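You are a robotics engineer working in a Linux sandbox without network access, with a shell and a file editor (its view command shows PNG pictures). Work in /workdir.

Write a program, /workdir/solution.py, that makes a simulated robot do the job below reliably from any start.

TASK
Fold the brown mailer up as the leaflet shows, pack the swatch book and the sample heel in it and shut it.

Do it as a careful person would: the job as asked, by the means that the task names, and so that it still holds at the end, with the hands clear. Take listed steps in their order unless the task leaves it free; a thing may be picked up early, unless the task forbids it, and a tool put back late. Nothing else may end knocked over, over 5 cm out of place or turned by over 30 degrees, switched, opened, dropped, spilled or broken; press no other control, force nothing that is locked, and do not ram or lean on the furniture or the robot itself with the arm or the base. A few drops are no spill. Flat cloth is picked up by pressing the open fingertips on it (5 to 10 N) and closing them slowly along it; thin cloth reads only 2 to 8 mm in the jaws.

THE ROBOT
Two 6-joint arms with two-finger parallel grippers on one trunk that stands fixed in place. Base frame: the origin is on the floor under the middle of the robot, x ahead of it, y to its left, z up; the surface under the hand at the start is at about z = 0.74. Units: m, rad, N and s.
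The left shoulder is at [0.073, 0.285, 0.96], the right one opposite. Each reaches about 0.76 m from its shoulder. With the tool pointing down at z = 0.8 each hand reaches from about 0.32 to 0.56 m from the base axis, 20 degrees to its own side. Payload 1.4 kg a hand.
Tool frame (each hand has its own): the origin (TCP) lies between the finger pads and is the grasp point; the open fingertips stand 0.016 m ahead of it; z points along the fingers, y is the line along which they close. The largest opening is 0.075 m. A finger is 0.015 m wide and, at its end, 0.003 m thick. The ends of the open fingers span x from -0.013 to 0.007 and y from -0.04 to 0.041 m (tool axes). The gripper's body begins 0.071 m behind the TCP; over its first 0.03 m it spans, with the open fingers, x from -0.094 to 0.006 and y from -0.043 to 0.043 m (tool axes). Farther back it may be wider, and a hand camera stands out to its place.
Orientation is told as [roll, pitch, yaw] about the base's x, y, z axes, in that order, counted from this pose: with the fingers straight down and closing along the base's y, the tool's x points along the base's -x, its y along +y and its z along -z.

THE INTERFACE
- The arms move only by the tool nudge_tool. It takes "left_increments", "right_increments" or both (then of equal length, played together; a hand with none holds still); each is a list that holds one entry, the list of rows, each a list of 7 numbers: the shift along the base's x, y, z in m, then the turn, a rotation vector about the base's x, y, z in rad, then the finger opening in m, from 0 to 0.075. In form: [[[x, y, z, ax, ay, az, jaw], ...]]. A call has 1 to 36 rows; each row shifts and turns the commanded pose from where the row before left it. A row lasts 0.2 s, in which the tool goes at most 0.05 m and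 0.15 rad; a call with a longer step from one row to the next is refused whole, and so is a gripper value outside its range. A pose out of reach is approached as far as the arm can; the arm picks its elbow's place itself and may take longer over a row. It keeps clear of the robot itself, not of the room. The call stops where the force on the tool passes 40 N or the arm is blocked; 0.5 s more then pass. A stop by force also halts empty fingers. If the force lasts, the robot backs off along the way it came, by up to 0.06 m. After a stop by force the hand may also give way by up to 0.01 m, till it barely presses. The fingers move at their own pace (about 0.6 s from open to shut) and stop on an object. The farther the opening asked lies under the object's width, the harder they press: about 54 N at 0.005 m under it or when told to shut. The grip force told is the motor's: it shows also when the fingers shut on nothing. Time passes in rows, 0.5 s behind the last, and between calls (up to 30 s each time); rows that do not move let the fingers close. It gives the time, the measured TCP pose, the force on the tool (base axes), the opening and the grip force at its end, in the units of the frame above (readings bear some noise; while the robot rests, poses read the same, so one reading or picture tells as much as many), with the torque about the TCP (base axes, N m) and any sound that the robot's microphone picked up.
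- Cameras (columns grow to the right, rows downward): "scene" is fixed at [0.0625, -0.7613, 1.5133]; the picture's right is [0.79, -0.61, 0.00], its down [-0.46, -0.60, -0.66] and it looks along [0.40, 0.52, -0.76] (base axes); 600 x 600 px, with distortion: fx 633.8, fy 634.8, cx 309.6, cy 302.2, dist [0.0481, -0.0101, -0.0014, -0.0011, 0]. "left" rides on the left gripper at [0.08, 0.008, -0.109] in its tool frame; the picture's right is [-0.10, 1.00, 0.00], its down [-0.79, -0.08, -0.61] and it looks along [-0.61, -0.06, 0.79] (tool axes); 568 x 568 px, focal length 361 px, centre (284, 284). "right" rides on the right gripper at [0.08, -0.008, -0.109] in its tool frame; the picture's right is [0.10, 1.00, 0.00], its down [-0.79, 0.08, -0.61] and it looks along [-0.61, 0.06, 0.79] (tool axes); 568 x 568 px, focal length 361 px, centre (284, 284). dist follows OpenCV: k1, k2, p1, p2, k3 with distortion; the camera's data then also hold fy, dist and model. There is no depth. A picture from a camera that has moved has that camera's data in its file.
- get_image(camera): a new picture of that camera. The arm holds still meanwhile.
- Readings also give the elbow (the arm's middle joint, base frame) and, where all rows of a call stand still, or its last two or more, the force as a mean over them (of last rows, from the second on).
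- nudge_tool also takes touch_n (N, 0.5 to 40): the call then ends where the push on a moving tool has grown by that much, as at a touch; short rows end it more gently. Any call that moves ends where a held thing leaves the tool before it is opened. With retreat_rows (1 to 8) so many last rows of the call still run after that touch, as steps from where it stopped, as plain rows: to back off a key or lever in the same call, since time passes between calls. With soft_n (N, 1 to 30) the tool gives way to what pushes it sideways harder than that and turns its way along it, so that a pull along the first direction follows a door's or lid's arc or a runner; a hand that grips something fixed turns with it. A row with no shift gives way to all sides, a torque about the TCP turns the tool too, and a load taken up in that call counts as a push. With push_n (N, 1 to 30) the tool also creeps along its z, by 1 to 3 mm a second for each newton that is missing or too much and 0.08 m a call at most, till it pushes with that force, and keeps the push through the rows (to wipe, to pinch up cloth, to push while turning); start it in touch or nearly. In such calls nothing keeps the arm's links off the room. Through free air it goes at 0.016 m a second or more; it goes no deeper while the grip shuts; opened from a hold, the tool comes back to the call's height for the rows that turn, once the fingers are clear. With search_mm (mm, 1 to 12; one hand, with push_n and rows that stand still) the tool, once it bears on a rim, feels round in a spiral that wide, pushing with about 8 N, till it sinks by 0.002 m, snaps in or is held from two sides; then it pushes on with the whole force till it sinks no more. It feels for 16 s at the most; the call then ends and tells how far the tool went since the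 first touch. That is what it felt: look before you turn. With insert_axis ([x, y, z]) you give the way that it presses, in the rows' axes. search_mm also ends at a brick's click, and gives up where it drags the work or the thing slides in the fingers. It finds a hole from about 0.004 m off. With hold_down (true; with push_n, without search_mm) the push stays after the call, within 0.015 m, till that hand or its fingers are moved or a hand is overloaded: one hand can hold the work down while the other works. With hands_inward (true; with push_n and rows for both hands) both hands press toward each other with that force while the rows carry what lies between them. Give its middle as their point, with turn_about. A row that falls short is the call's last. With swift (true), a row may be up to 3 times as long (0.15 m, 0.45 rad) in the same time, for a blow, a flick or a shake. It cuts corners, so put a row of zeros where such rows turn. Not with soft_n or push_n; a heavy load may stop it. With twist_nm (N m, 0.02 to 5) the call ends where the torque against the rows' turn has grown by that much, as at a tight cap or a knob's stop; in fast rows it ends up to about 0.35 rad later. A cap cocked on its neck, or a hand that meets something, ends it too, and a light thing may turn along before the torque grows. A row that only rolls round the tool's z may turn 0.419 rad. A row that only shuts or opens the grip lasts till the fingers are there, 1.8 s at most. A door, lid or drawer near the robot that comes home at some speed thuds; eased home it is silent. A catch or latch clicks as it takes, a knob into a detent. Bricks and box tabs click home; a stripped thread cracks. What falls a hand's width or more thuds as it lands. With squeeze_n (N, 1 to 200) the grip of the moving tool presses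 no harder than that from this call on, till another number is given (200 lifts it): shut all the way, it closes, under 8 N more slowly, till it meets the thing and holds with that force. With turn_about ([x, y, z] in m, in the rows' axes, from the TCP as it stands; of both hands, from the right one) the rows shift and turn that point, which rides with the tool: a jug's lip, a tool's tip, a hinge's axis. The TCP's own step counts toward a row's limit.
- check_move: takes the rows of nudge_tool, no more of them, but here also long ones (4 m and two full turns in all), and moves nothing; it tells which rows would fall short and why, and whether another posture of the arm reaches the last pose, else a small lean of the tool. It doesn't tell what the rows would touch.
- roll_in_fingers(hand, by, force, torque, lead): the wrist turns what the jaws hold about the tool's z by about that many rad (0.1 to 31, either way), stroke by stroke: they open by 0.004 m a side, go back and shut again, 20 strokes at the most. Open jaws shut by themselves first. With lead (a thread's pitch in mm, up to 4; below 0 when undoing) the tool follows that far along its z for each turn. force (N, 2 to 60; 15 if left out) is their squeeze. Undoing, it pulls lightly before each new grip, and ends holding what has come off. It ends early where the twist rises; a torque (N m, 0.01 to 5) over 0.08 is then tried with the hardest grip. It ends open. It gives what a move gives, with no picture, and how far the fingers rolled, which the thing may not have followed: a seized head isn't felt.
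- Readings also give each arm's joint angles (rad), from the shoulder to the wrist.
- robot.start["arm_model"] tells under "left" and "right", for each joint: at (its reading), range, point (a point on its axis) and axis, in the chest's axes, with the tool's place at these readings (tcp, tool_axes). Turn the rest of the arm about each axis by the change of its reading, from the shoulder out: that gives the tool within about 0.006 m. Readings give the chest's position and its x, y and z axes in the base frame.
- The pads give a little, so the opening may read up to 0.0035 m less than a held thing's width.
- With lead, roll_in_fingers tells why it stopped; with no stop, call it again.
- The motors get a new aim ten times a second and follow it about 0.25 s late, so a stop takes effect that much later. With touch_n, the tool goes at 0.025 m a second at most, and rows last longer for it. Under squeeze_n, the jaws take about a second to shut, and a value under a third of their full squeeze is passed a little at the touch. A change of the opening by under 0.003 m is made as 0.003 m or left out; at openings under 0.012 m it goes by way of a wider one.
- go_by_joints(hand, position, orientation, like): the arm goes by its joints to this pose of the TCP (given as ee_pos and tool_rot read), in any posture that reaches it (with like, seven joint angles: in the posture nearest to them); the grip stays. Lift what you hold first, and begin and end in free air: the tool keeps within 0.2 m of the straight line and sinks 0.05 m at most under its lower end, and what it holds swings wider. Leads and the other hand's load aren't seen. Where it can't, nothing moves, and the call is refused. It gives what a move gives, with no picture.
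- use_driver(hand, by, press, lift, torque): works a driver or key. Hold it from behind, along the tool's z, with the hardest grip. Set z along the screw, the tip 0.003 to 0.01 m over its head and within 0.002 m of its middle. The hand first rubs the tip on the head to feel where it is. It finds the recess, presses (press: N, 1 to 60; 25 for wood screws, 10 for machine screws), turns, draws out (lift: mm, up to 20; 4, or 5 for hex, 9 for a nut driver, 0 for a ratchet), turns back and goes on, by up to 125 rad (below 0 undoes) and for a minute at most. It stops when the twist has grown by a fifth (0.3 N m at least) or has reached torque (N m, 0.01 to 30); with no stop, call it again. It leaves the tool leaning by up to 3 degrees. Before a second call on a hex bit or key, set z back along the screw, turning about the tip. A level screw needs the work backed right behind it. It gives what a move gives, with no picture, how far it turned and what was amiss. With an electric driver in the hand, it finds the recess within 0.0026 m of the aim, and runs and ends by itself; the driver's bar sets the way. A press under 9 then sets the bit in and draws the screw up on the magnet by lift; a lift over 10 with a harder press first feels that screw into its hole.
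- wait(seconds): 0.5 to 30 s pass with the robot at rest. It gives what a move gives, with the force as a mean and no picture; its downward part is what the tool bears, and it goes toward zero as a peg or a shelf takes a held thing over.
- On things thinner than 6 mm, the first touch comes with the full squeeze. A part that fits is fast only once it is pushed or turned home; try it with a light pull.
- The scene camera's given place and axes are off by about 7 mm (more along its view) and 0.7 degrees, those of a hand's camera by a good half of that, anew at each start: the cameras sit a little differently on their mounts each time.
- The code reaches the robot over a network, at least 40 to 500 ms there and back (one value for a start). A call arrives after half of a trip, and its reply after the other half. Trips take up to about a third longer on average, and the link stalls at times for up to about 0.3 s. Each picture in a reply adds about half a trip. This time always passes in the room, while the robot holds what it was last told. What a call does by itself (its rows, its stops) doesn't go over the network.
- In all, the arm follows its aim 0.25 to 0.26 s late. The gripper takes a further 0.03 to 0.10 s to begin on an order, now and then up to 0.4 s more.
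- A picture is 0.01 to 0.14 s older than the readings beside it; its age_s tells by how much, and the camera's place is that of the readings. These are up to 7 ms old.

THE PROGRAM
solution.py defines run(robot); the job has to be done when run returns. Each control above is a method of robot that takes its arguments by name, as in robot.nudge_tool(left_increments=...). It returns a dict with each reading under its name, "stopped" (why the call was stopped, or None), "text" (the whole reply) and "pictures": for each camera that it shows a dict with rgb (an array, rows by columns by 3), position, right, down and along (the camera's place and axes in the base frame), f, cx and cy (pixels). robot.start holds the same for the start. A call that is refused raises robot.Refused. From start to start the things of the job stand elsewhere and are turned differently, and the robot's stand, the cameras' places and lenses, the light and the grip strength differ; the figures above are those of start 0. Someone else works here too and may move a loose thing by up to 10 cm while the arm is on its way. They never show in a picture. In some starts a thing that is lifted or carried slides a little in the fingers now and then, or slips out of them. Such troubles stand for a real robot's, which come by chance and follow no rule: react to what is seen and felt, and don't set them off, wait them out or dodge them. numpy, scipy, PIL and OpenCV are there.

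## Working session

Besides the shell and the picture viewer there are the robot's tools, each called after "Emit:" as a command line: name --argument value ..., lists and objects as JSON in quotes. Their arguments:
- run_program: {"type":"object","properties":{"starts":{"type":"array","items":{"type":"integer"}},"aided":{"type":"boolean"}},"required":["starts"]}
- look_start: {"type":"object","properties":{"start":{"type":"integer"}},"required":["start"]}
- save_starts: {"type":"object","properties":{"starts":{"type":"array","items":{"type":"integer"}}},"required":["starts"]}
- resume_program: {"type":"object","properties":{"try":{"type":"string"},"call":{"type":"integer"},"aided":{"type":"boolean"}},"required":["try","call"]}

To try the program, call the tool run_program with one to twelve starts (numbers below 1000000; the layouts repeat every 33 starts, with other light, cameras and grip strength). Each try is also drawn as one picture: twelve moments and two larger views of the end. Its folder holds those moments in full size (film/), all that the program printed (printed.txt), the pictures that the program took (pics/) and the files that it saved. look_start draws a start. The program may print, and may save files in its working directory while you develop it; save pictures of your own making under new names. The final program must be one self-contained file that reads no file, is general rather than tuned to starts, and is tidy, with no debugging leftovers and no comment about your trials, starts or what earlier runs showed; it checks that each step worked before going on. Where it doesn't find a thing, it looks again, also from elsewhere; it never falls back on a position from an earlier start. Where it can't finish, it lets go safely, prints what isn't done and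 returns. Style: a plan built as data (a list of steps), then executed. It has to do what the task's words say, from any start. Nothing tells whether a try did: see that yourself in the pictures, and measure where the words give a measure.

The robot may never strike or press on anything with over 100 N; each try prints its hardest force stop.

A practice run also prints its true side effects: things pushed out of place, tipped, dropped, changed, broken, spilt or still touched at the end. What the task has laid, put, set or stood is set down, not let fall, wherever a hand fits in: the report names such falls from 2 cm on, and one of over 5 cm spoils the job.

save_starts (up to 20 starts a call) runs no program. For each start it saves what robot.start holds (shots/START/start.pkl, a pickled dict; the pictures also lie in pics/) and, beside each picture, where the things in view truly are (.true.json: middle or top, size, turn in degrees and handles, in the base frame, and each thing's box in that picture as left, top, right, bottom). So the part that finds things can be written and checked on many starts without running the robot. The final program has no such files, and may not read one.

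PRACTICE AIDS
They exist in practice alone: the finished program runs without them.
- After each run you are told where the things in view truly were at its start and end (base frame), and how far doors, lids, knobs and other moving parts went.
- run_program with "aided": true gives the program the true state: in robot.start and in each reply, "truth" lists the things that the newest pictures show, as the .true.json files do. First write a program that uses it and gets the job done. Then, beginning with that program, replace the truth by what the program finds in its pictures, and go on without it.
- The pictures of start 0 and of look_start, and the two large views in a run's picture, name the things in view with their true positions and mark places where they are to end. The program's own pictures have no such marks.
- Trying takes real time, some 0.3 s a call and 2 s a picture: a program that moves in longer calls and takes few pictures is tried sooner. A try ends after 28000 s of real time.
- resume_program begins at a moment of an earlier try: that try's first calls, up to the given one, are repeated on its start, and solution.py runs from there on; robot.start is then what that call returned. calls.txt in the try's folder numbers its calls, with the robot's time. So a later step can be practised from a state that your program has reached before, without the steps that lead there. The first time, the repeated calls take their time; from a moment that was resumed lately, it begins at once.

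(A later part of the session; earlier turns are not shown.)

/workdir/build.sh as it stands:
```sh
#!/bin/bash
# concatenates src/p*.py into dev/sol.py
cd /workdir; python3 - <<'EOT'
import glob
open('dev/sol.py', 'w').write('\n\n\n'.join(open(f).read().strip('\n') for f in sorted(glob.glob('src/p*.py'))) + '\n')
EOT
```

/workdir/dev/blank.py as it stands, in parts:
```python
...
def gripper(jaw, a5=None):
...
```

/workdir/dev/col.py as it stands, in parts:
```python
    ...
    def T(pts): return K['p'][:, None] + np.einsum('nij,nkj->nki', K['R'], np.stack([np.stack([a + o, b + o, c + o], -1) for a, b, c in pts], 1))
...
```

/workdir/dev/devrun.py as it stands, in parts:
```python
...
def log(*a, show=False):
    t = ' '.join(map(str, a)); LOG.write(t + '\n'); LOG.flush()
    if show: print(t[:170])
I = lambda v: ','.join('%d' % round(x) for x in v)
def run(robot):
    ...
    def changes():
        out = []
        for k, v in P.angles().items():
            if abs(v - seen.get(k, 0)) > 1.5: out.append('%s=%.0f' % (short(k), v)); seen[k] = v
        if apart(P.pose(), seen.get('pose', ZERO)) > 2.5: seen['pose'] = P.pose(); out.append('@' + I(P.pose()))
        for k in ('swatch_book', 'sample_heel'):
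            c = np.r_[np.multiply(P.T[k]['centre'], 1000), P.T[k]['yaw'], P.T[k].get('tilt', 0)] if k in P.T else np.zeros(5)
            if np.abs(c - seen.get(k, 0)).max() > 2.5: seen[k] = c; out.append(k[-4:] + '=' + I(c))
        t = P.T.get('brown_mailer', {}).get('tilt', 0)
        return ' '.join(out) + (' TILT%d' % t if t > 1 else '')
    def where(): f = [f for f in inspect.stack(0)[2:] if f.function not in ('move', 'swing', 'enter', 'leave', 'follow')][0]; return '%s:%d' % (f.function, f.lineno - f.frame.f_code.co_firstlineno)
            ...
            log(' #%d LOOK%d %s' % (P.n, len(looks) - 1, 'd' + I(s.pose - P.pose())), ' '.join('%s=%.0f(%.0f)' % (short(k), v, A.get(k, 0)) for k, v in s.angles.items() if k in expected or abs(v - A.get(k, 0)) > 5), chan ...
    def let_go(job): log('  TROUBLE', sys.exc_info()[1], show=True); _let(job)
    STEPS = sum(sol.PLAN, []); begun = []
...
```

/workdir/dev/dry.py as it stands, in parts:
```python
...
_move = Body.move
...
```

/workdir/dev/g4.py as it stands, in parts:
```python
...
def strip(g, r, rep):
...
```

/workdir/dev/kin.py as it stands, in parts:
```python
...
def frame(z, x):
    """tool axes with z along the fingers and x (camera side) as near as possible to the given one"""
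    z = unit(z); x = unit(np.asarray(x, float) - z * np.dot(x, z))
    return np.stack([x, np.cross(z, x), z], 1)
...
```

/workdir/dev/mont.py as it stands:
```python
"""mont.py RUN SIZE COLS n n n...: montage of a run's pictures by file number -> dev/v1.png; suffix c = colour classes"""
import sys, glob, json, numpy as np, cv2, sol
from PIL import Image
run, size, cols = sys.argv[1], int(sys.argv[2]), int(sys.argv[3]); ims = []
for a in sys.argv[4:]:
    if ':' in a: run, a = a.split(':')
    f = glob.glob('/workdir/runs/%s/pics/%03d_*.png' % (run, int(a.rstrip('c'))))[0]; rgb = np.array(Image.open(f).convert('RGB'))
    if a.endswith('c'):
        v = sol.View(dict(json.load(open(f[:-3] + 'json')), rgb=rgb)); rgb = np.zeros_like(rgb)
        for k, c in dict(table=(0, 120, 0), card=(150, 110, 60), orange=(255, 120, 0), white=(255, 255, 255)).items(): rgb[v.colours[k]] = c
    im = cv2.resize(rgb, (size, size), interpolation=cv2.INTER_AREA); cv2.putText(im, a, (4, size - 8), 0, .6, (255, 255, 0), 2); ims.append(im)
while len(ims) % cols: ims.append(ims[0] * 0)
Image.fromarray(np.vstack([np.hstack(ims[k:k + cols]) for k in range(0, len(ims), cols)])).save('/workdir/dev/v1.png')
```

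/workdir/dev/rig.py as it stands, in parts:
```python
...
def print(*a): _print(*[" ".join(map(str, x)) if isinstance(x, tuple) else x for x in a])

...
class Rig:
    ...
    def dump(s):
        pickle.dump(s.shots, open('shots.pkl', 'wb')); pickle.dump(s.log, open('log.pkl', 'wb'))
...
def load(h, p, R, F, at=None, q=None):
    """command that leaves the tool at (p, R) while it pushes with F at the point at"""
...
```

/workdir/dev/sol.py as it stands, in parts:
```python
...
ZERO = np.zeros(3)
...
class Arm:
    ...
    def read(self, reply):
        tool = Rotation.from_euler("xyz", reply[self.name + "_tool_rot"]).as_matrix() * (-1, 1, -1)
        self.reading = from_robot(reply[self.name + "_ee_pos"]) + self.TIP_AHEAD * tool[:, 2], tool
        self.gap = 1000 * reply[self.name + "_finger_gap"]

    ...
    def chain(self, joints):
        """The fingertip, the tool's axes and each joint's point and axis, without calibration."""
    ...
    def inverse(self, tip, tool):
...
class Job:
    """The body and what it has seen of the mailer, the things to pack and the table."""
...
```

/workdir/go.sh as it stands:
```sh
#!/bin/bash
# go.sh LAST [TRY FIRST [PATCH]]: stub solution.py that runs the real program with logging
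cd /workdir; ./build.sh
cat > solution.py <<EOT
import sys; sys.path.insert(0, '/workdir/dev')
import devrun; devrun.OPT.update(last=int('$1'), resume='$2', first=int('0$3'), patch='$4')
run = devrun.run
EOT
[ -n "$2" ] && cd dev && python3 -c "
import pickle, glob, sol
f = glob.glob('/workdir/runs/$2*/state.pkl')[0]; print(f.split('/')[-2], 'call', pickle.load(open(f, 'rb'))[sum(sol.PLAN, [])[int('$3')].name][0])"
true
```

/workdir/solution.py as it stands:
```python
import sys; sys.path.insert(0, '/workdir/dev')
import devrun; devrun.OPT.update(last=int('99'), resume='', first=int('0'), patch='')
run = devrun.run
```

View /workdir/dev/v2.png

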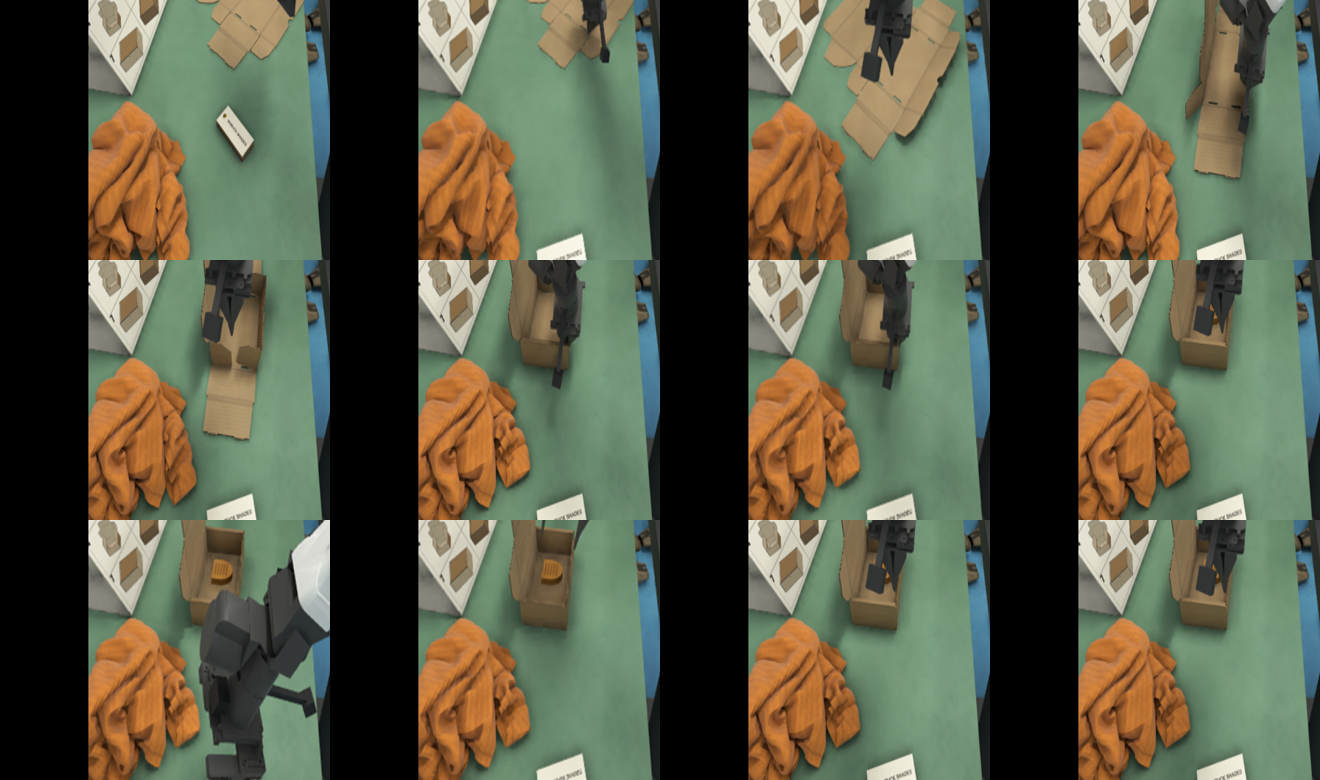

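View /workdir/dev/v1.png

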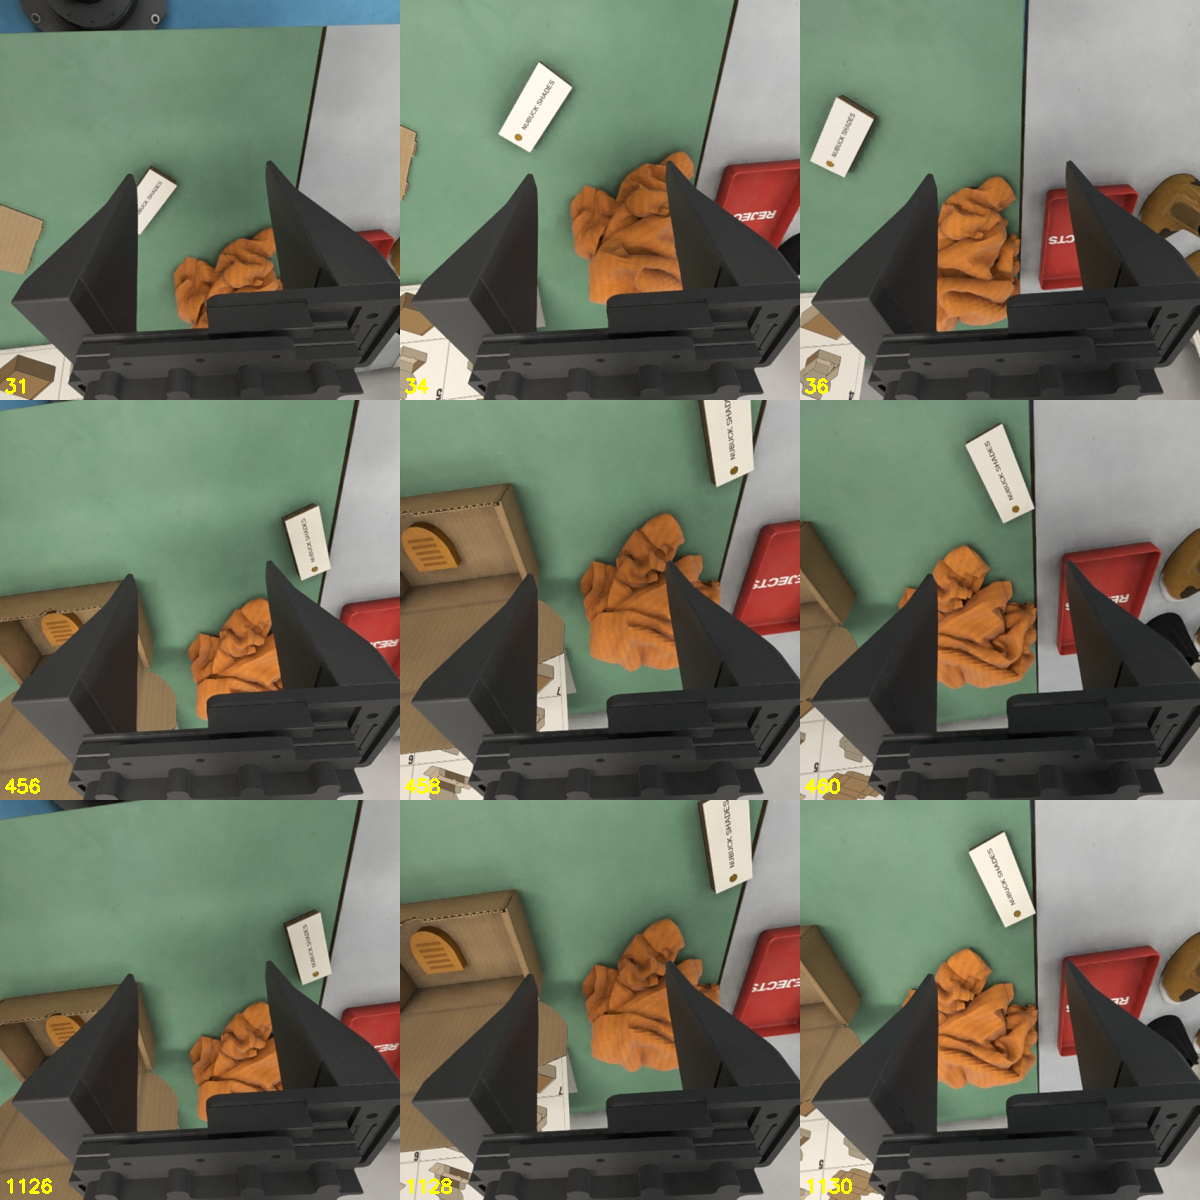

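```bash
cd /workdir/dev; cat dry.py; sed -n 1,60p blank.py | cut -c1-260 | grep -n "def \|PARTS\|hand" ; sed -n '/^def hand_/,$p' blank.py | cut -c1-240; cat col.py | cut -c1-240
```

```text
"""dry run of the real program: python3 dry.py START [first last]"""
import os, sys, pickle, json, inspect
import numpy as np, sol, col, blank, kin
from sol import *
np.set_printoptions(precision=2, suppress=True, linewidth=180)
n = int(sys.argv[1]); lo, hi = (int(x) for x in (sys.argv[2:4] or (0, 99)))
st = pickle.load(open(f'/workdir/shots/{n}/start.pkl', 'rb')); T = {}
for c in ('scene', 'left', 'right'):
    for t in json.load(open(f'/workdir/shots/{n}/pics/000_{c}.true.json'))['things']: T[t['name']] = t
CH = {k: kin.Chain(st['arm_model'][k], np.array([0, 0, .96])) for k in ('left', 'right')}
class Fake:
    start = st
    class Refused(Exception): pass
job = Job(Fake()); body = job.body; ON = [True]
def send(s, rows, options):
    for a in rows: a.reading = a.chain(a.aim.joints)[:2]; a.gap = a.aim.jaw or (2.2 if {'take', 'pinch_flap', 'break_crease', 'crease_wing'} & {f.function for f in inspect.stack(0)} else 50)
    return None, None
Body.allows = lambda s, a, k: a.leeway(k) > .1; Body.send = send; Body.wait = lambda s, t: None
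def look(s, expected=(), *more): s.angles.update(expected); s.pose = s.holder.pose if isinstance(s.hold, Grip) else s.pose; return 0
Job.look = look; Job.view = lambda s, c: None
def fsurvey(job):
    m = T['brown mailer']; job.pose = np.array([*np.multiply(m['centre'][:2], 1000), m['yaw'] + 90]); job.free[:] = pickle.loads(list(pickle.load(open('/workdir/runs/%s/state.pkl' % os.environ['FREE'], 'rb')).values())[1][2]).free if 'FREE' in os.environ else True
    stand_aside(job, *job.arms); watch(job, *job.arms); stand_aside(job, 'right')
    for name, arm in job.arms.items():
        [job.view_from(arm, *view, placed((60, 0, 0), job.pose)) for view in BLANK_VIEWS]; table_views(job, arm); stand_aside(job, name)
    watch(job, *job.arms)
    for th in (BOOK, HEEL): job.places[th] = np.array([*np.multiply(T[th.name]['centre'][:2], 1000), (T[th.name]['yaw'] + 90) % 180 - 90])
def ffind(job, thing, views):
    if inspect.stack()[1].function != 'pick_up': job.places[thing] = np.array(LAST[0])
LAST = [None]; _open = open_a_little
def fopen(hand, key):
    tip, tool, _ = hand.arm.chain(key.joints); LAST[0] = (*tip[:2], np.degrees(np.arctan2(-tool[1, 0], -tool[0, 0]))); return _open(hand, key)
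sol.open_a_little = fopen; sol.find = ffind
SHORT = {v.replace(' wall', '').replace('lid wing', 'wing').replace('tuck ', '').replace(' ', '_'): k for k, v in blank.NAMES.items()}
def tcp(arm, q): tip, tool, _ = arm.chain(q); return (tip - 16 * tool[:, 2]) / 1000 + (0, 0, .74), tool
def trunk(a, q):
    tip, R, H = a.chain(q); c, m = tip + R @ (95, 8, -136), tip + R @ (-94, 0, -100)
    return min(max(c[0] - 175, c[2] - 138), max(m[0] - 175, m[2] - 150), max(H[4][0][0] - 200, H[4][0][2] - 290)) / 1000
_move = Body.move
def move(s, paths, step=12, hold=1, **o):
    out = {}; worst = 1; tr = 1; N = max(map(len, paths.values())); s.heard = 'click'
    cur = {a: (a.inverse(*a.command), getattr(a, 'nom', a.inverse(*a.command))) for a in s.arms.values()}
    for i in range(N if ON[0] else 0):
        for part in ((1,) if step > 40 else (.5, 1)):
            C = []
            for a in s.arms.values():
                q, qn, jaw = *cur[a], a.aim.jaw
                if a in paths:
                    k = paths[a][min(i, len(paths[a]) - 1)]; q, qn, jaw = q + part * (k.joints + k.push - q), qn + part * (k.joints - qn), k.jaw
                    if part == 1: cur[a] = q, qn
                    m = np.minimum(q - a.RANGE[0], a.RANGE[1] - q); m[4] -= .2; m[2] = min(m[2], qn[2] - .4)
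                    if m.min() < 0: key = f'{a.name[0]} J{m.argmin() + 1}'; out[key] = min(out.get(key, 0), round(float(m.min()), 2))
                    if job.pose is not None:
                        class S: O = np.array([*job.pose[:2] / 1000, .74]); M = heading(job.pose[2]) * (1, a.side, 1); h = type('H', (), dict(side=a.side, chain=CH[a.name]))
                        for nm, d in blank.gaps(S, (*tcp(a, qn), jaw / 1000), {SHORT[k]: v for k, v in job.angles.items() if k in SHORT}, 10, fingers=step > 40).items(): key = a.name[0] + ' ' + nm; out[key] = min(d, out.get(key, 99))
                C.append(col.caps(CH[a.name], CH[a.name].ik(*tcp(a, q))[0], jaw / 1000)); tr = min(tr, trunk(a, q))
            worst = min(worst, col.clearance(*C))
    for a in paths: a.nom = paths[a][-1].joints
    if worst < .02: out['ARMS'] = round(worst * 1000)
    if tr < .01: out['TRUNK'] = round(tr * 1000)
    if out:
        f = [f for f in inspect.stack()[1:] if f.function not in ('move', 'swing', 'enter', 'leave', 'follow')][0]
        print('   ', f.function, f.lineno, 'swing' * (step > 40), ' '.join(f'{k}={v}' for k, v in out.items()))
    _move(s, paths, step, hold, **o)
Body.move = move
PLAN = sum(PLAN, []); PLAN[0] = PLAN[0]._replace(action=fsurvey)
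for i, step in enumerate(PLAN[:hi + 1]):
    ON[0] = i >= lo
    if ON[0]: print(i, step.name)
    if 'fold the right lid' in step.name: job.angles['right_wing'] = -10
    if not step.done(job) or isinstance(step, Fold): step.do(job)
    if 'nearer' in step.name: job.pose = job.holder.pose
    if 'left back ear' in step.name: job.angles['back'] = 76
    if 'front wall up' in step.name and len(sys.argv) > 4: job.pose = job.pose + (20, 10, 5); print('extra slide'); PLAN[7].do(job)
4:def mirror(P): return P + [(u, -v) for u, v in P[::-1]]
19:def frames(A):
26:def polys(A):
28:def gripper(jaw, a5=None):
42:def gaps(S, pose, A, limit=15, skip=(), fingers=True):
60:def touch(S, pose, A, name):
"""convex-part model of the arms, for planning only"""
from kin import *
import os, json, itertools
X0 = dict(tipx=-.01, tipy=.003, bx=-.085, by=.03, bz=-.052, cx=.007, fz=-.071, fr=.004,
          ox0=-.094, ox1=.006, oy=.043, oz0=-.071, oz1=-.101, orad=.004,
          mr=.03, mz=-.15, camx=.095, camz=-.12, camr=.022, sr=.01,
          j5a=.06, j5b=-.06, j5r=.03, j5z=-.17, wy=.03, wr=.035, eo=.07, fo=0., far=.04, lr=.03, uar=.04,
          tx=.12, tz=.93, tz0=.8)
X = json.load(open('/workdir/dev/col.json')) if os.path.exists('/workdir/dev/col.json') else dict(X0)
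def links(C, q):
    p, R, P, A = C.fk(q, True); n = A[1]; pl = lambda Y: Y - n * ((Y - P[0]) @ n)
    return dict(p=p, R=R, S=pl(P[1]), E=pl(P[2]), W=pl(P[3]), n=n, a5=A[4])
def parts(K, jaw, x=None):
    """K: dict of arrays with a leading sample axis -> vertices (n, parts, 12, 3), radii"""
    x = x or X; j = np.asarray(jaw) / 2; o = 0 * j
    def T(pts): return K['p'][:, None] + np.einsum('nij,nkj->nki', K['R'], np.stack([np.stack([a + o, b + o, c + o], -1) for a, b, c in pts], 1))
    L = []
    for g in (1, -1):
        L.append((T([(a, g * (j + b), z) for z, xa, yb in ((.016, x['tipx'], x['tipy']), (x['bz'], x['bx'], x['by']), (x['fz'], x['bx'], x['by'])) for a in (xa, x['cx']) for b in (0, yb)]), x['fr']))
    L.append((T(list(itertools.product((x['ox0'], x['ox1']), (x['oy'], -x['oy']), (x['oz0'], x['oz1'])))), x['orad']))
    L.append((T([(-.044, 0, -.11), (-.044, 0, x['mz'])]), x['mr']))
    L.append((T([(x['camx'], 0, x['camz'])]), x['camr'])); L.append((T([(x['camx'], 0, x['camz']), (-.044, 0, -.13)]), x['sr']))
    c5 = T([(-.044, 0, x['j5z'])])[:, 0]; W, E, n = K['W'], K['E'], K['n']; f = (W - E) / np.linalg.norm(W - E, axis=1)[:, None]; up = np.cross(f, n)
    S = lambda *a: np.stack(a, 1)
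    L += [(S(c5 - K['a5'] * x['j5a'], c5 - K['a5'] * x['j5b']), x['j5r']), (S(W + n * x['wy'], W - n * x['wy']), x['wr']), (S(E + up * x['eo'], W + up * x['fo']), x['far']),
          (S(W, c5 - K['a5'] * x['j5a']), x['lr']), (S(K['S'], E), x['uar'])]
    return np.stack([v[:, np.arange(12) % v.shape[1]] for v, r in L], 1), np.array([r for v, r in L])
def gilbert(A, B, it=40):
    """distance between the hulls of A and B, (m, k, 3) each"""
    i = np.arange(len(A)); v = A.mean(1) - B.mean(1); best = np.zeros(len(A))
    for _ in range(it):
        w = A[i, np.einsum('mkj,mj->mk', A, v).argmin(1)] - B[i, np.einsum('mkj,mj->mk', B, v).argmax(1)]
        best = np.maximum(best, (w * v).sum(1) / (np.linalg.norm(v, axis=1) + 1e-12))
        d = w - v; v = v + d * np.clip(-(v * d).sum(1) / ((d * d).sum(1) + 1e-15), 0, 1)[:, None]
    return (np.linalg.norm(v, axis=1) + best) / 2
def caps(C, q, jaw):
    V, r = parts({k: v[None] for k, v in links(C, q).items()}, np.array([jaw])); return V[0], r
def clearance(A, B, which=False):
    (a, r), (b, s) = A, B; i, j = np.divmod(np.arange(len(r) * len(s)), len(s))
    d = gilbert(a[i], b[j], 25) - r[i] - s[j]
    return (d.min(), i[d.argmin()], j[d.argmin()]) if which else d.min()
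def trunk_box(x=None):
    x = x or X; return np.array(list(itertools.product((-.1, x['tx']), (-.45, .45), (x['tz0'], x['tz']))))
def trunk(A):
    a, r = A; return (gilbert(a[:8], np.repeat(trunk_box()[None], 8, 0), 40) - r[:8]).min()
```

```bash
cd /workdir/dev; sed -n 28,41p blank.py | cut -c1-260; cat > v4.py <<'E'
import json,glob,numpy as np,pickle
seen={}
for f in glob.glob('/workdir/runs/*/state.pkl'):
    try: S=pickle.load(open(f,'rb'))
    except Exception: continue
    n=int(f.split('start')[1].split('/')[0])%33
    for v in (S.values() if isinstance(S,dict) else []):
        try: T=v[1]
        except Exception: continue
        if isinstance(T,dict):
            for k,t in T.items():
                if any(w in k for w in ('shirt','cloth','leaflet')): seen.setdefault((k,n),t)
for f in glob.glob('/workdir/shots/*/pics/*.true.json'):
    for t in json.load(open(f))['things']:
        if any(w in t['name'] for w in ('shirt','cloth','leaflet')): seen.setdefault((t['name'].replace(' ','_'),int(f.split('/')[3])),t)
last=None
for (k,n),t in sorted(seen.items()):
    if k!=last: print(); print(t); last=k
    print(n,[round(1000*c) for c in t['centre'][:2]],end='; ')
E
python3 v4.py
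```

```text
def gripper(jaw, a5=None):
    j = jaw / 2; P = {}
    prof = [(16, -4, 3), (-4, -15, 7), (-24, -28, 15), (-39, -40, 22), (-52, -60, 28), (-71, -94, 28)]
    for g, n in ((1, '+'), (-1, '-')):
        for k, (a, b) in enumerate(((0, 2), (2, 4), (4, 5))):
            P['f%s%d' % (n, k)] = [(x, g * (j + y), z) for z, xa, yb in (prof[a], prof[b]) for x in (xa, 7) for y in (0, yb)]
    P['body'] = [(x, y, z) for x in (-94, 6) for y in (-43, 43) for z in (-71, -101)]
    P['motor'] = [(-44 + x, y, z) for x in (-42, 29) for y in (-29, 29) for z in (-101, -196)]
    P['cam'] = [(88 + x, y, -118 + z) for x in (-19, 19) for y in (-22, 22) for z in (-19, 19)]
    P['arm'] = [(x, y, z) for x in (-20, 80) for y in (-8, 8) for z in (-112, -138)]
    if a5 is not None:
        n = np.cross(a5, [0, 0, 1]); c = np.array([-44, 0, -166.])
        P['j5'] = [c + a5 * l + n * y + np.array([0, 0, z]) for l in (30, 88) for y in (-30, 30) for z in (-30, 30)]
    return {k: np.array(v, float) for k, v in P.items()}

{'name': 'mailer leaflet', 'centre': [0.881, -0.171, 0.873], 'size': [0.42, 0.193, 0.265], 'yaw': -91.0, 'tilt': 0, 'foot_top_z': [0.74, 1.005]}
1 [881, -171]; 2 [817, -82]; 13 [869, -44]; 14 [827, 241]; 18 [754, -48]; 21 [873, -14]; 22 [818, -182]; 23 [780, -82]; 27 [860, -25]; 30 [812, -115]; 
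{'name': 'orange t-shirt', 'centre': [0.633, 0.343, 0.784], 'corners': [[0.485, 0.408, 0.747], [0.532, 0.258, 0.742], [0.708, 0.28, 0.802], [0.704, 0.433, 0.743]], 'top_z': 0.884, 'own_corners': [[0.625, 0.437, 0.744], [0.652, 0.333, 0.742], [0.504, 0.424, 0.752], [0.692, 0.412, 0.741]], 'lies_open': 0.12, 'neck': [0.601, 0.233, 0.744]}
0 [633, 343]; 1 [683, 343]; 2 [633, 343]; 3 [683, 393]; 4 [733, 343]; 5 [633, 393]; 6 [683, 393]; 7 [683, 293]; 8 [633, 393]; 9 [683, 393]; 10 [683, 393]; 11 [683, 393]; 12 [733, 343]; 13 [683, 393]; 14 [275, 549]; 15 [683, 343]; 16 [683, 343]; 17 [633, 393]; 18 [583, 393]; 19 [683, 293]; 20 [683, 393]; 21 [683, 393]; 22 [633, 393]; 23 [583, 443]; 24 [683, 393]; 25 [683, 343]; 26 [683, 393]; 27 [683, 393]; 28 [633, 343]; 29 [683, 343]; 30 [633, 293]; 31 [733, 343]; 32 [682, 344]; 
{'name': 'red cloth', 'centre': [0.582, -0.627, 0.762], 'corners': [[0.474, -0.589, 0.751], [0.483, -0.675, 0.743], [0.65, -0.671, 0.741], [0.672, -0.618, 0.741]], 'top_z': 0.805, 'own_corners': [[0.57, -0.641, 0.741], [0.672, -0.618, 0.741], [0.484, -0.644, 0.759], [0.476, -0.646, 0.742]], 'lies_open': 0.19}
0 [582, -627]; 1 [632, -627]; 2 [582, -627]; 3 [632, -577]; 4 [682, -627]; 5 [582, -577]; 6 [632, -577]; 7 [632, -677]; 8 [582, -577]; 9 [632, -577]; 10 [632, -577]; 11 [632, -577]; 12 [682, -627]; 13 [632, -577]; 14 [926, -173]; 15 [632, -627]; 16 [632, -627]; 17 [582, -577]; 18 [532, -577]; 19 [632, -677]; 20 [632, -577]; 21 [632, -577]; 22 [582, -577]; 23 [532, -527]; 24 [632, -577]; 25 [632, -627]; 26 [632, -577]; 27 [632, -577]; 28 [582, -627]; 29 [632, -627]; 30 [582, -677]; 31 [682, -627]; 32 [632, -627]; 
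```

```bash
cd /workdir/dev; sed -n 42,59p blank.py | cut -c1-240; python3 - <<'E'
s=open('dry.py').read()
a=s.index('def move(s'); b=s.index('Body.move = move')
s=s[:a]+'''LOW = {}; CUR = [0]
W = np.random.default_rng(0).dirichlet([.12] * 8, 300)
def points(a, q, jaw):
    tip, R, H = a.chain(q); a5 = R.T @ H[4][1] * SIGN
    return {k: tip - 16 * R[:, 2] + np.r_[v, W @ v] @ R.T for k, v in blank.gripper(jaw, a5).items()}
SIGN = int(os.environ.get('SIGN', -1))
def move(s, paths, step=12, hold=1, **o):
    s.heard = 'click'; f = [f for f in inspect.stack(0)[1:] if f.function not in ('move', 'swing', 'enter', 'leave', 'follow')][0]
    for a, keys in paths.items():
        q = getattr(a, 'nom', a.inverse(*a.command))
        for k in keys:
            for part in ((1,) if step > 40 else (.33, .66, 1)) * ON[0]:
                for nm, P in points(a, q + part * (k.joints - q), k.jaw).items():
                    LOW.setdefault((CUR[0], a.name[0], f.function, f.lineno - f.frame.f_code.co_firstlineno, nm[0] if nm[0] == 'f' else nm), []).append(P[P[:, 2] < 160])
            q = k.joints
        a.nom = q
    _move(s, paths, step, hold, **o)
'''+s[b:]
s=s.replace("if ON[0]: print(i, step.name)","CUR[0] = i")
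s+='''
LOW = {k: np.concatenate(v) for k, v in LOW.items()}; pickle.dump(LOW, open('low.pkl', 'wb'))
'''
open('low.py','w').write(s)
E
cat > low2.py <<'E'
import pickle, numpy as np, sys
L = pickle.load(open('low.pkl', 'rb'))
for side in (1, -1):
    print('      ' + ' '.join('%7d' % (side * y) for y in range(160, 520, 30)))
    for x in range(700, 430, -20):
        row = []
        for y in range(160, 520, 30):
            c = [(P[m, 2].min(), k[0]) for k, P in L.items() for m in [(abs(P[:, 0] - x) < 10) & (abs(P[:, 1] - side * y) < 15)] if m.any()]
            row.append('%3d(%2d)' % min(c) if c else '       ')
        if ''.join(row).strip(): print('%4d  ' % x + ' '.join(row))
for k, P in L.items():
    m = (P[:, 0] > 480) & (P[:, 1] > 190) & (P[:, 2] < np.interp(P[:, 0], (480, 560, 620), (35, 70, 130)))
    if m.any(): print(k, P[m].min(0).round(), P[m].max(0).round())
E
time python3 low.py 30 3 27; python3 low2.py
```

```text
def gaps(S, pose, A, limit=15, skip=(), fingers=True):
    """distances (mm) under limit between gripper parts at an unloaded pose and panels / table"""
    p, R, jaw = getattr(pose, 'nom', pose); M = S.M @ np.diag([1, S.h.side, 1]); Rm = M.T @ R; pm = M.T @ (p - S.O) * 1000
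    K = col.links(S.h.chain, S.h.chain.ik(p, R)[0]); c5 = p + R @ (-.044, 0, -.1663); a5 = K['a5'] * np.sign(K['a5'] @ np.cross(K['n'], K['W'] - c5)) * np.sign(K['n'][1])
    G = {k: v @ Rm.T + pm for k, v in gripper(jaw * 1000, R.T @ a5).items() if fingers or k[0] != 'f'}; B = polys(A)
    box = lambda a, b: np.maximum(a.min(0) - b.max(0), b.min(0) - a.max(0)).max()
    pairs = [(a, b) for a in G for b in B if b not in skip and box(G[a], B[b]) < limit + 2]; pad = lambda v: v[np.arange(12) % len(v)]
    d = col.gilbert(np.array([G[a] for a, b in pairs]), np.array([pad(B[b]) for a, b in pairs]), 60) - 1.5 if pairs else []
    out = {}
    for (a, b), x in zip(pairs, d):
        k = (a[0] if a[0] == 'f' else a) + ':' + b
        if x < min(limit, out.get(k, 99)): out[k] = round(x)
    for a in ('body', 'motor', 'cam', 'j5'):
        if G[a][:, 2].min() < limit: out[a + ':table'] = round(G[a][:, 2].min())
    return out
NAMES = dict(front='front wall', back='back wall', lid='lid', flap='tuck flap')
for n, w in (('L', 'left '), ('R', 'right ')):
    NAMES.update({'fear' + n: w + 'front ear', 'bear' + n: w + 'back ear', 'outer' + n: w + 'outer wall', 'top' + n: w + 'wall top', 'inner' + n: w + 'inner wall', 'wing' + n: w + 'lid wing'})
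          160     190     220     250     280     310     340     370     400     430     460     490
 660                                  102(13) 112(13) 122(13)                                        
 640  104(27) 109(26) 107(26)  88(13)  88(13) 110(13) 121(13) 130(13) 156(13)                        
 620   90(26)  70(13)  40(13)  30(13)  40(13)  57(13) 112(13) 133(13) 152(13)                        
 600   41(27)  48(27)  30(13)  32(13)  41(13)  59(13)  81(13) 123(13) 151(27)                        
 580   29(26)  29(13)  31(13)  31(13)  45(13)  71(13)  73(16)  45(16)  59(16)  62(16)  86(16)        
 560   18(13)  27(13)  32(13)  32(13)  48(13)  75(13)  74(16)  41(16)  35(16)  43(16)  61(16)        
 540   18(13)  27(13)  32(13)  33(13)  34(16)  16(16)  16(16)  25(16)  45(16)  54(16)  87(16)        
 520   18(13)  27(13)  30(13)  35(13)  18(16)  18(16)  19(16)  29(16)  54(16)  64(16)  83(16)        
 500   18(13)  27(13)  30(13)  32(16)  16(16)  16(16)  20(16)  29(16)  54(16)  85(16)  87(16)        
 480   17(13)  28(13)  22(15)  10(16)  10(16)  15(16)  23(16)  30(16)  67(16)  87(16) 113(16)        
 460   19(13)  28(13)   0(15)   0(15)   8(16)  15(16)  16(16)  26(16)  67(16)  88(16) 113(16)        
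 440   24(13)  32(13)   0(15)   0(15)   8(16)  16(16)  16(16)   3(21)   8(21)   7(21)  82(21) 107(21)
         -160    -190    -220    -250    -280    -310    -340    -370    -400    -430    -460    -490
 660          105( 9)  98( 9) 101( 9) 102(11) 105( 9) 123(11) 135( 9)                                
 640   94( 9)  44( 9)  38( 9)  36( 9)  36( 9)  38( 9)  67( 9) 113( 9) 141( 9) 150( 9)                
 620   50( 9)  45( 9)  35(11)  30(11)  40(11)  45( 9)  46( 9)  63( 9) 124( 9) 147( 9)                
 600   51( 9)  43( 9)  30(11)  41(11)  43( 9)  43( 9)  51( 9)  69( 5)  69( 5)  90( 5)                
 580   48(11)  29(11)  31(11)  31(11)  45(11)  31( 5)  51( 5)  45(19)  52(19)  67( 5)  81(19)        
 560   18(11)  27(11)  31(11)  32(11)  45( 5)  21( 5)  15( 5)  19( 5)  35(19)  47(19)  64(19)        
 540   18(11)  27(11)  31(11)  33(11)  26( 5)  13( 5)  16( 5)  19( 5)  42(19)  52(19)  71(19)        
 520   18(11)  27(11)  30(11)  22( 5)  13( 5)  13( 5)  15( 5)  26( 5)  53(19)  73(19)  95(19)        
 500   18(11)  27(11)   5( 5)   8( 5)  12( 5)  16( 5)  17(19)  28(19)  54(19)  83(19)  87(19)        
 480   17(11)  28(11)   0( 4)   0( 4)  10(19)  15(19)  19(19)  27(19)  61(19)  87(19) 114(19)        
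 460   19(11)  28(11)   0(18)   0(18)   8(19)  15(19)  16(19)  30(19)  61(19)  90(19) 113(19) 136(20)
 440   24(11)  32(11)   0(18)   0(18)   8(19)  16(19)  16(19)  30(19)  94(19) 122(20) 114(20) 108(20)
(13, 'l', 'fold_ear', 12, 'f') [577. 294.  86.] [614. 320. 120.]
(13, 'l', 'fold_ear', 12, 'body') [586. 307.  85.] [614. 352. 117.]
(13, 'l', 'fold_ear', 13, 'f') [480. 190.  30.] [628. 304. 129.]
(13, 'l', 'fold_ear', 13, 'body') [480. 190.  30.] [630. 336. 130.]
(13, 'l', 'fold_ear', 13, 'motor') [536. 213.  59.] [615. 337. 121.]
(13, 'l', 'fold_ear', 13, 'j5') [573. 241.  82.] [656. 354. 130.]
(13, 'l', 'fold_ear', 14, 'f') [480. 190.  30.] [571. 252.  75.]
(13, 'l', 'fold_ear', 14, 'body') [482. 216.  33.] [571. 281.  78.]
(13, 'l', 'fold_ear', 14, 'motor') [548. 258.  61.] [556. 265.  66.]
(13, 'l', 'fold_ear', 14, 'j5') [596. 280. 102.] [604. 284. 107.]
(16, 'l', 'roll_side_wall', 28, 'f') [489. 315.  38.] [544. 349.  56.]
(16, 'l', 'roll_side_wall', 28, 'body') [504. 346.  40.] [544. 383.  59.]
(16, 'l', 'roll_side_wall', 28, 'j5') [555. 418.  60.] [567. 430.  74.]
(16, 'l', 'roll_side_wall', 29, 'f') [480. 253.  14.] [544. 345.  62.]
(16, 'l', 'roll_side_wall', 29, 'body') [481. 284.  16.] [544. 378.  62.]
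(16, 'l', 'roll_side_wall', 29, 'motor') [519. 323.  44.] [536. 376.  58.]
(16, 'l', 'roll_side_wall', 29, 'j5') [529. 340.  36.] [587. 459.  95.]
(16, 'l', 'roll_side_wall', 30, 'f') [480. 254.  33.] [542. 300.  58.]
(16, 'l', 'roll_side_wall', 30, 'body') [501. 297.  35.] [542. 333.  60.]
(16, 'l', 'roll_side_wall', 30, 'j5') [562. 362.  67.] [571. 373.  81.]
(26, 'l', 'take', 3, 'f') [541. 192.  57.] [597. 239. 100.]
(26, 'l', 'take', 3, 'body') [514. 191.  48.] [600. 282. 102.]
(26, 'l', 'take', 3, 'motor') [575. 190.  77.] [592. 256. 101.]
(26, 'l', 'take', 3, 'j5') [588. 190.  97.] [643. 322. 130.]
(26, 'l', 'take', 4, 'j5') [597. 191. 104.] [628. 199. 130.]
(27, 'l', 'release', 1, 'f') [541. 192.  57.] [597. 239. 100.]
(27, 'l', 'release', 1, 'body') [514. 190.  48.] [600. 281. 102.]
(27, 'l', 'release', 1, 'motor') [575. 195.  76.] [592. 256. 101.]
(27, 'l', 'release', 1, 'j5') [588. 191.  97.] [642. 322. 130.]
real	0m2.522s
user	0m2.505s
sys	0m0.178s
```

```bash
cd /workdir
python3 - <<'E'
s=open('dev/devrun.py').read()
s=s.replace("        t = P.T.get('brown_mailer', {}).get('tilt', 0)\n","""        if 'orange_t-shirt' in P.T:
            t = P.T['orange_t-shirt']; c = 1000 * np.array([t['centre'], t['neck'], *t['own_corners']]); c0 = seen.setdefault('shirt0', c)
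            if np.abs(c - seen.get('shirt', c0)).max() > 2.5: seen['shirt'] = c; out.append('SHIRT' + I(np.linalg.norm(c - c0, axis=1)))
        t = P.T.get('brown_mailer', {}).get('tilt', 0)
""")
s=s.replace("    def let_go(job): log(","""    _sight = sol.sighting; sights = []
    def sight(thing, views, room, last, *more):
        p = _sight(thing, views, room, last, *more); t = P.T.get(thing.name.replace(' ', '_')); t = np.r_[np.multiply(t['centre'][:2], 1000), t['yaw']] if t else ZERO
        sights.append(dict(thing=thing.name, cams=[(v.i, v.eye, v.axes) for v in views], room=room, last=last, found=p, truth=t, pose=job.pose, angles=dict(job.angles))); pickle.dump(sights, open('sights.pkl', 'wb'))
        log(' #%d SIGHT%d %s n%d last %s -> %s true %s' % (P.n, len(sights) - 1, thing.name[-4:], len(views), I(last), p is not None and I(p), I(t))); return p
    _view = Job.view
    def view(s, camera): v = _view(s, camera); v.i = len(P.pics) - 1; return v
    sol.sighting, Job.view = sight, view
    def let_go(job): log(""")
open('dev/devrun.py','w').write(s)
E
./go.sh 21; sed -i 's/^run = devrun.run/import sol; sol.TRIES = 3\nrun = devrun.run/' solution.py; cat solution.py
```

```text
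import sys; sys.path.insert(0, '/workdir/dev')
import devrun; devrun.OPT.update(last=int('21'), resume='', first=int('0'), patch='')
import sol; sol.TRIES = 3
run = devrun.run
```

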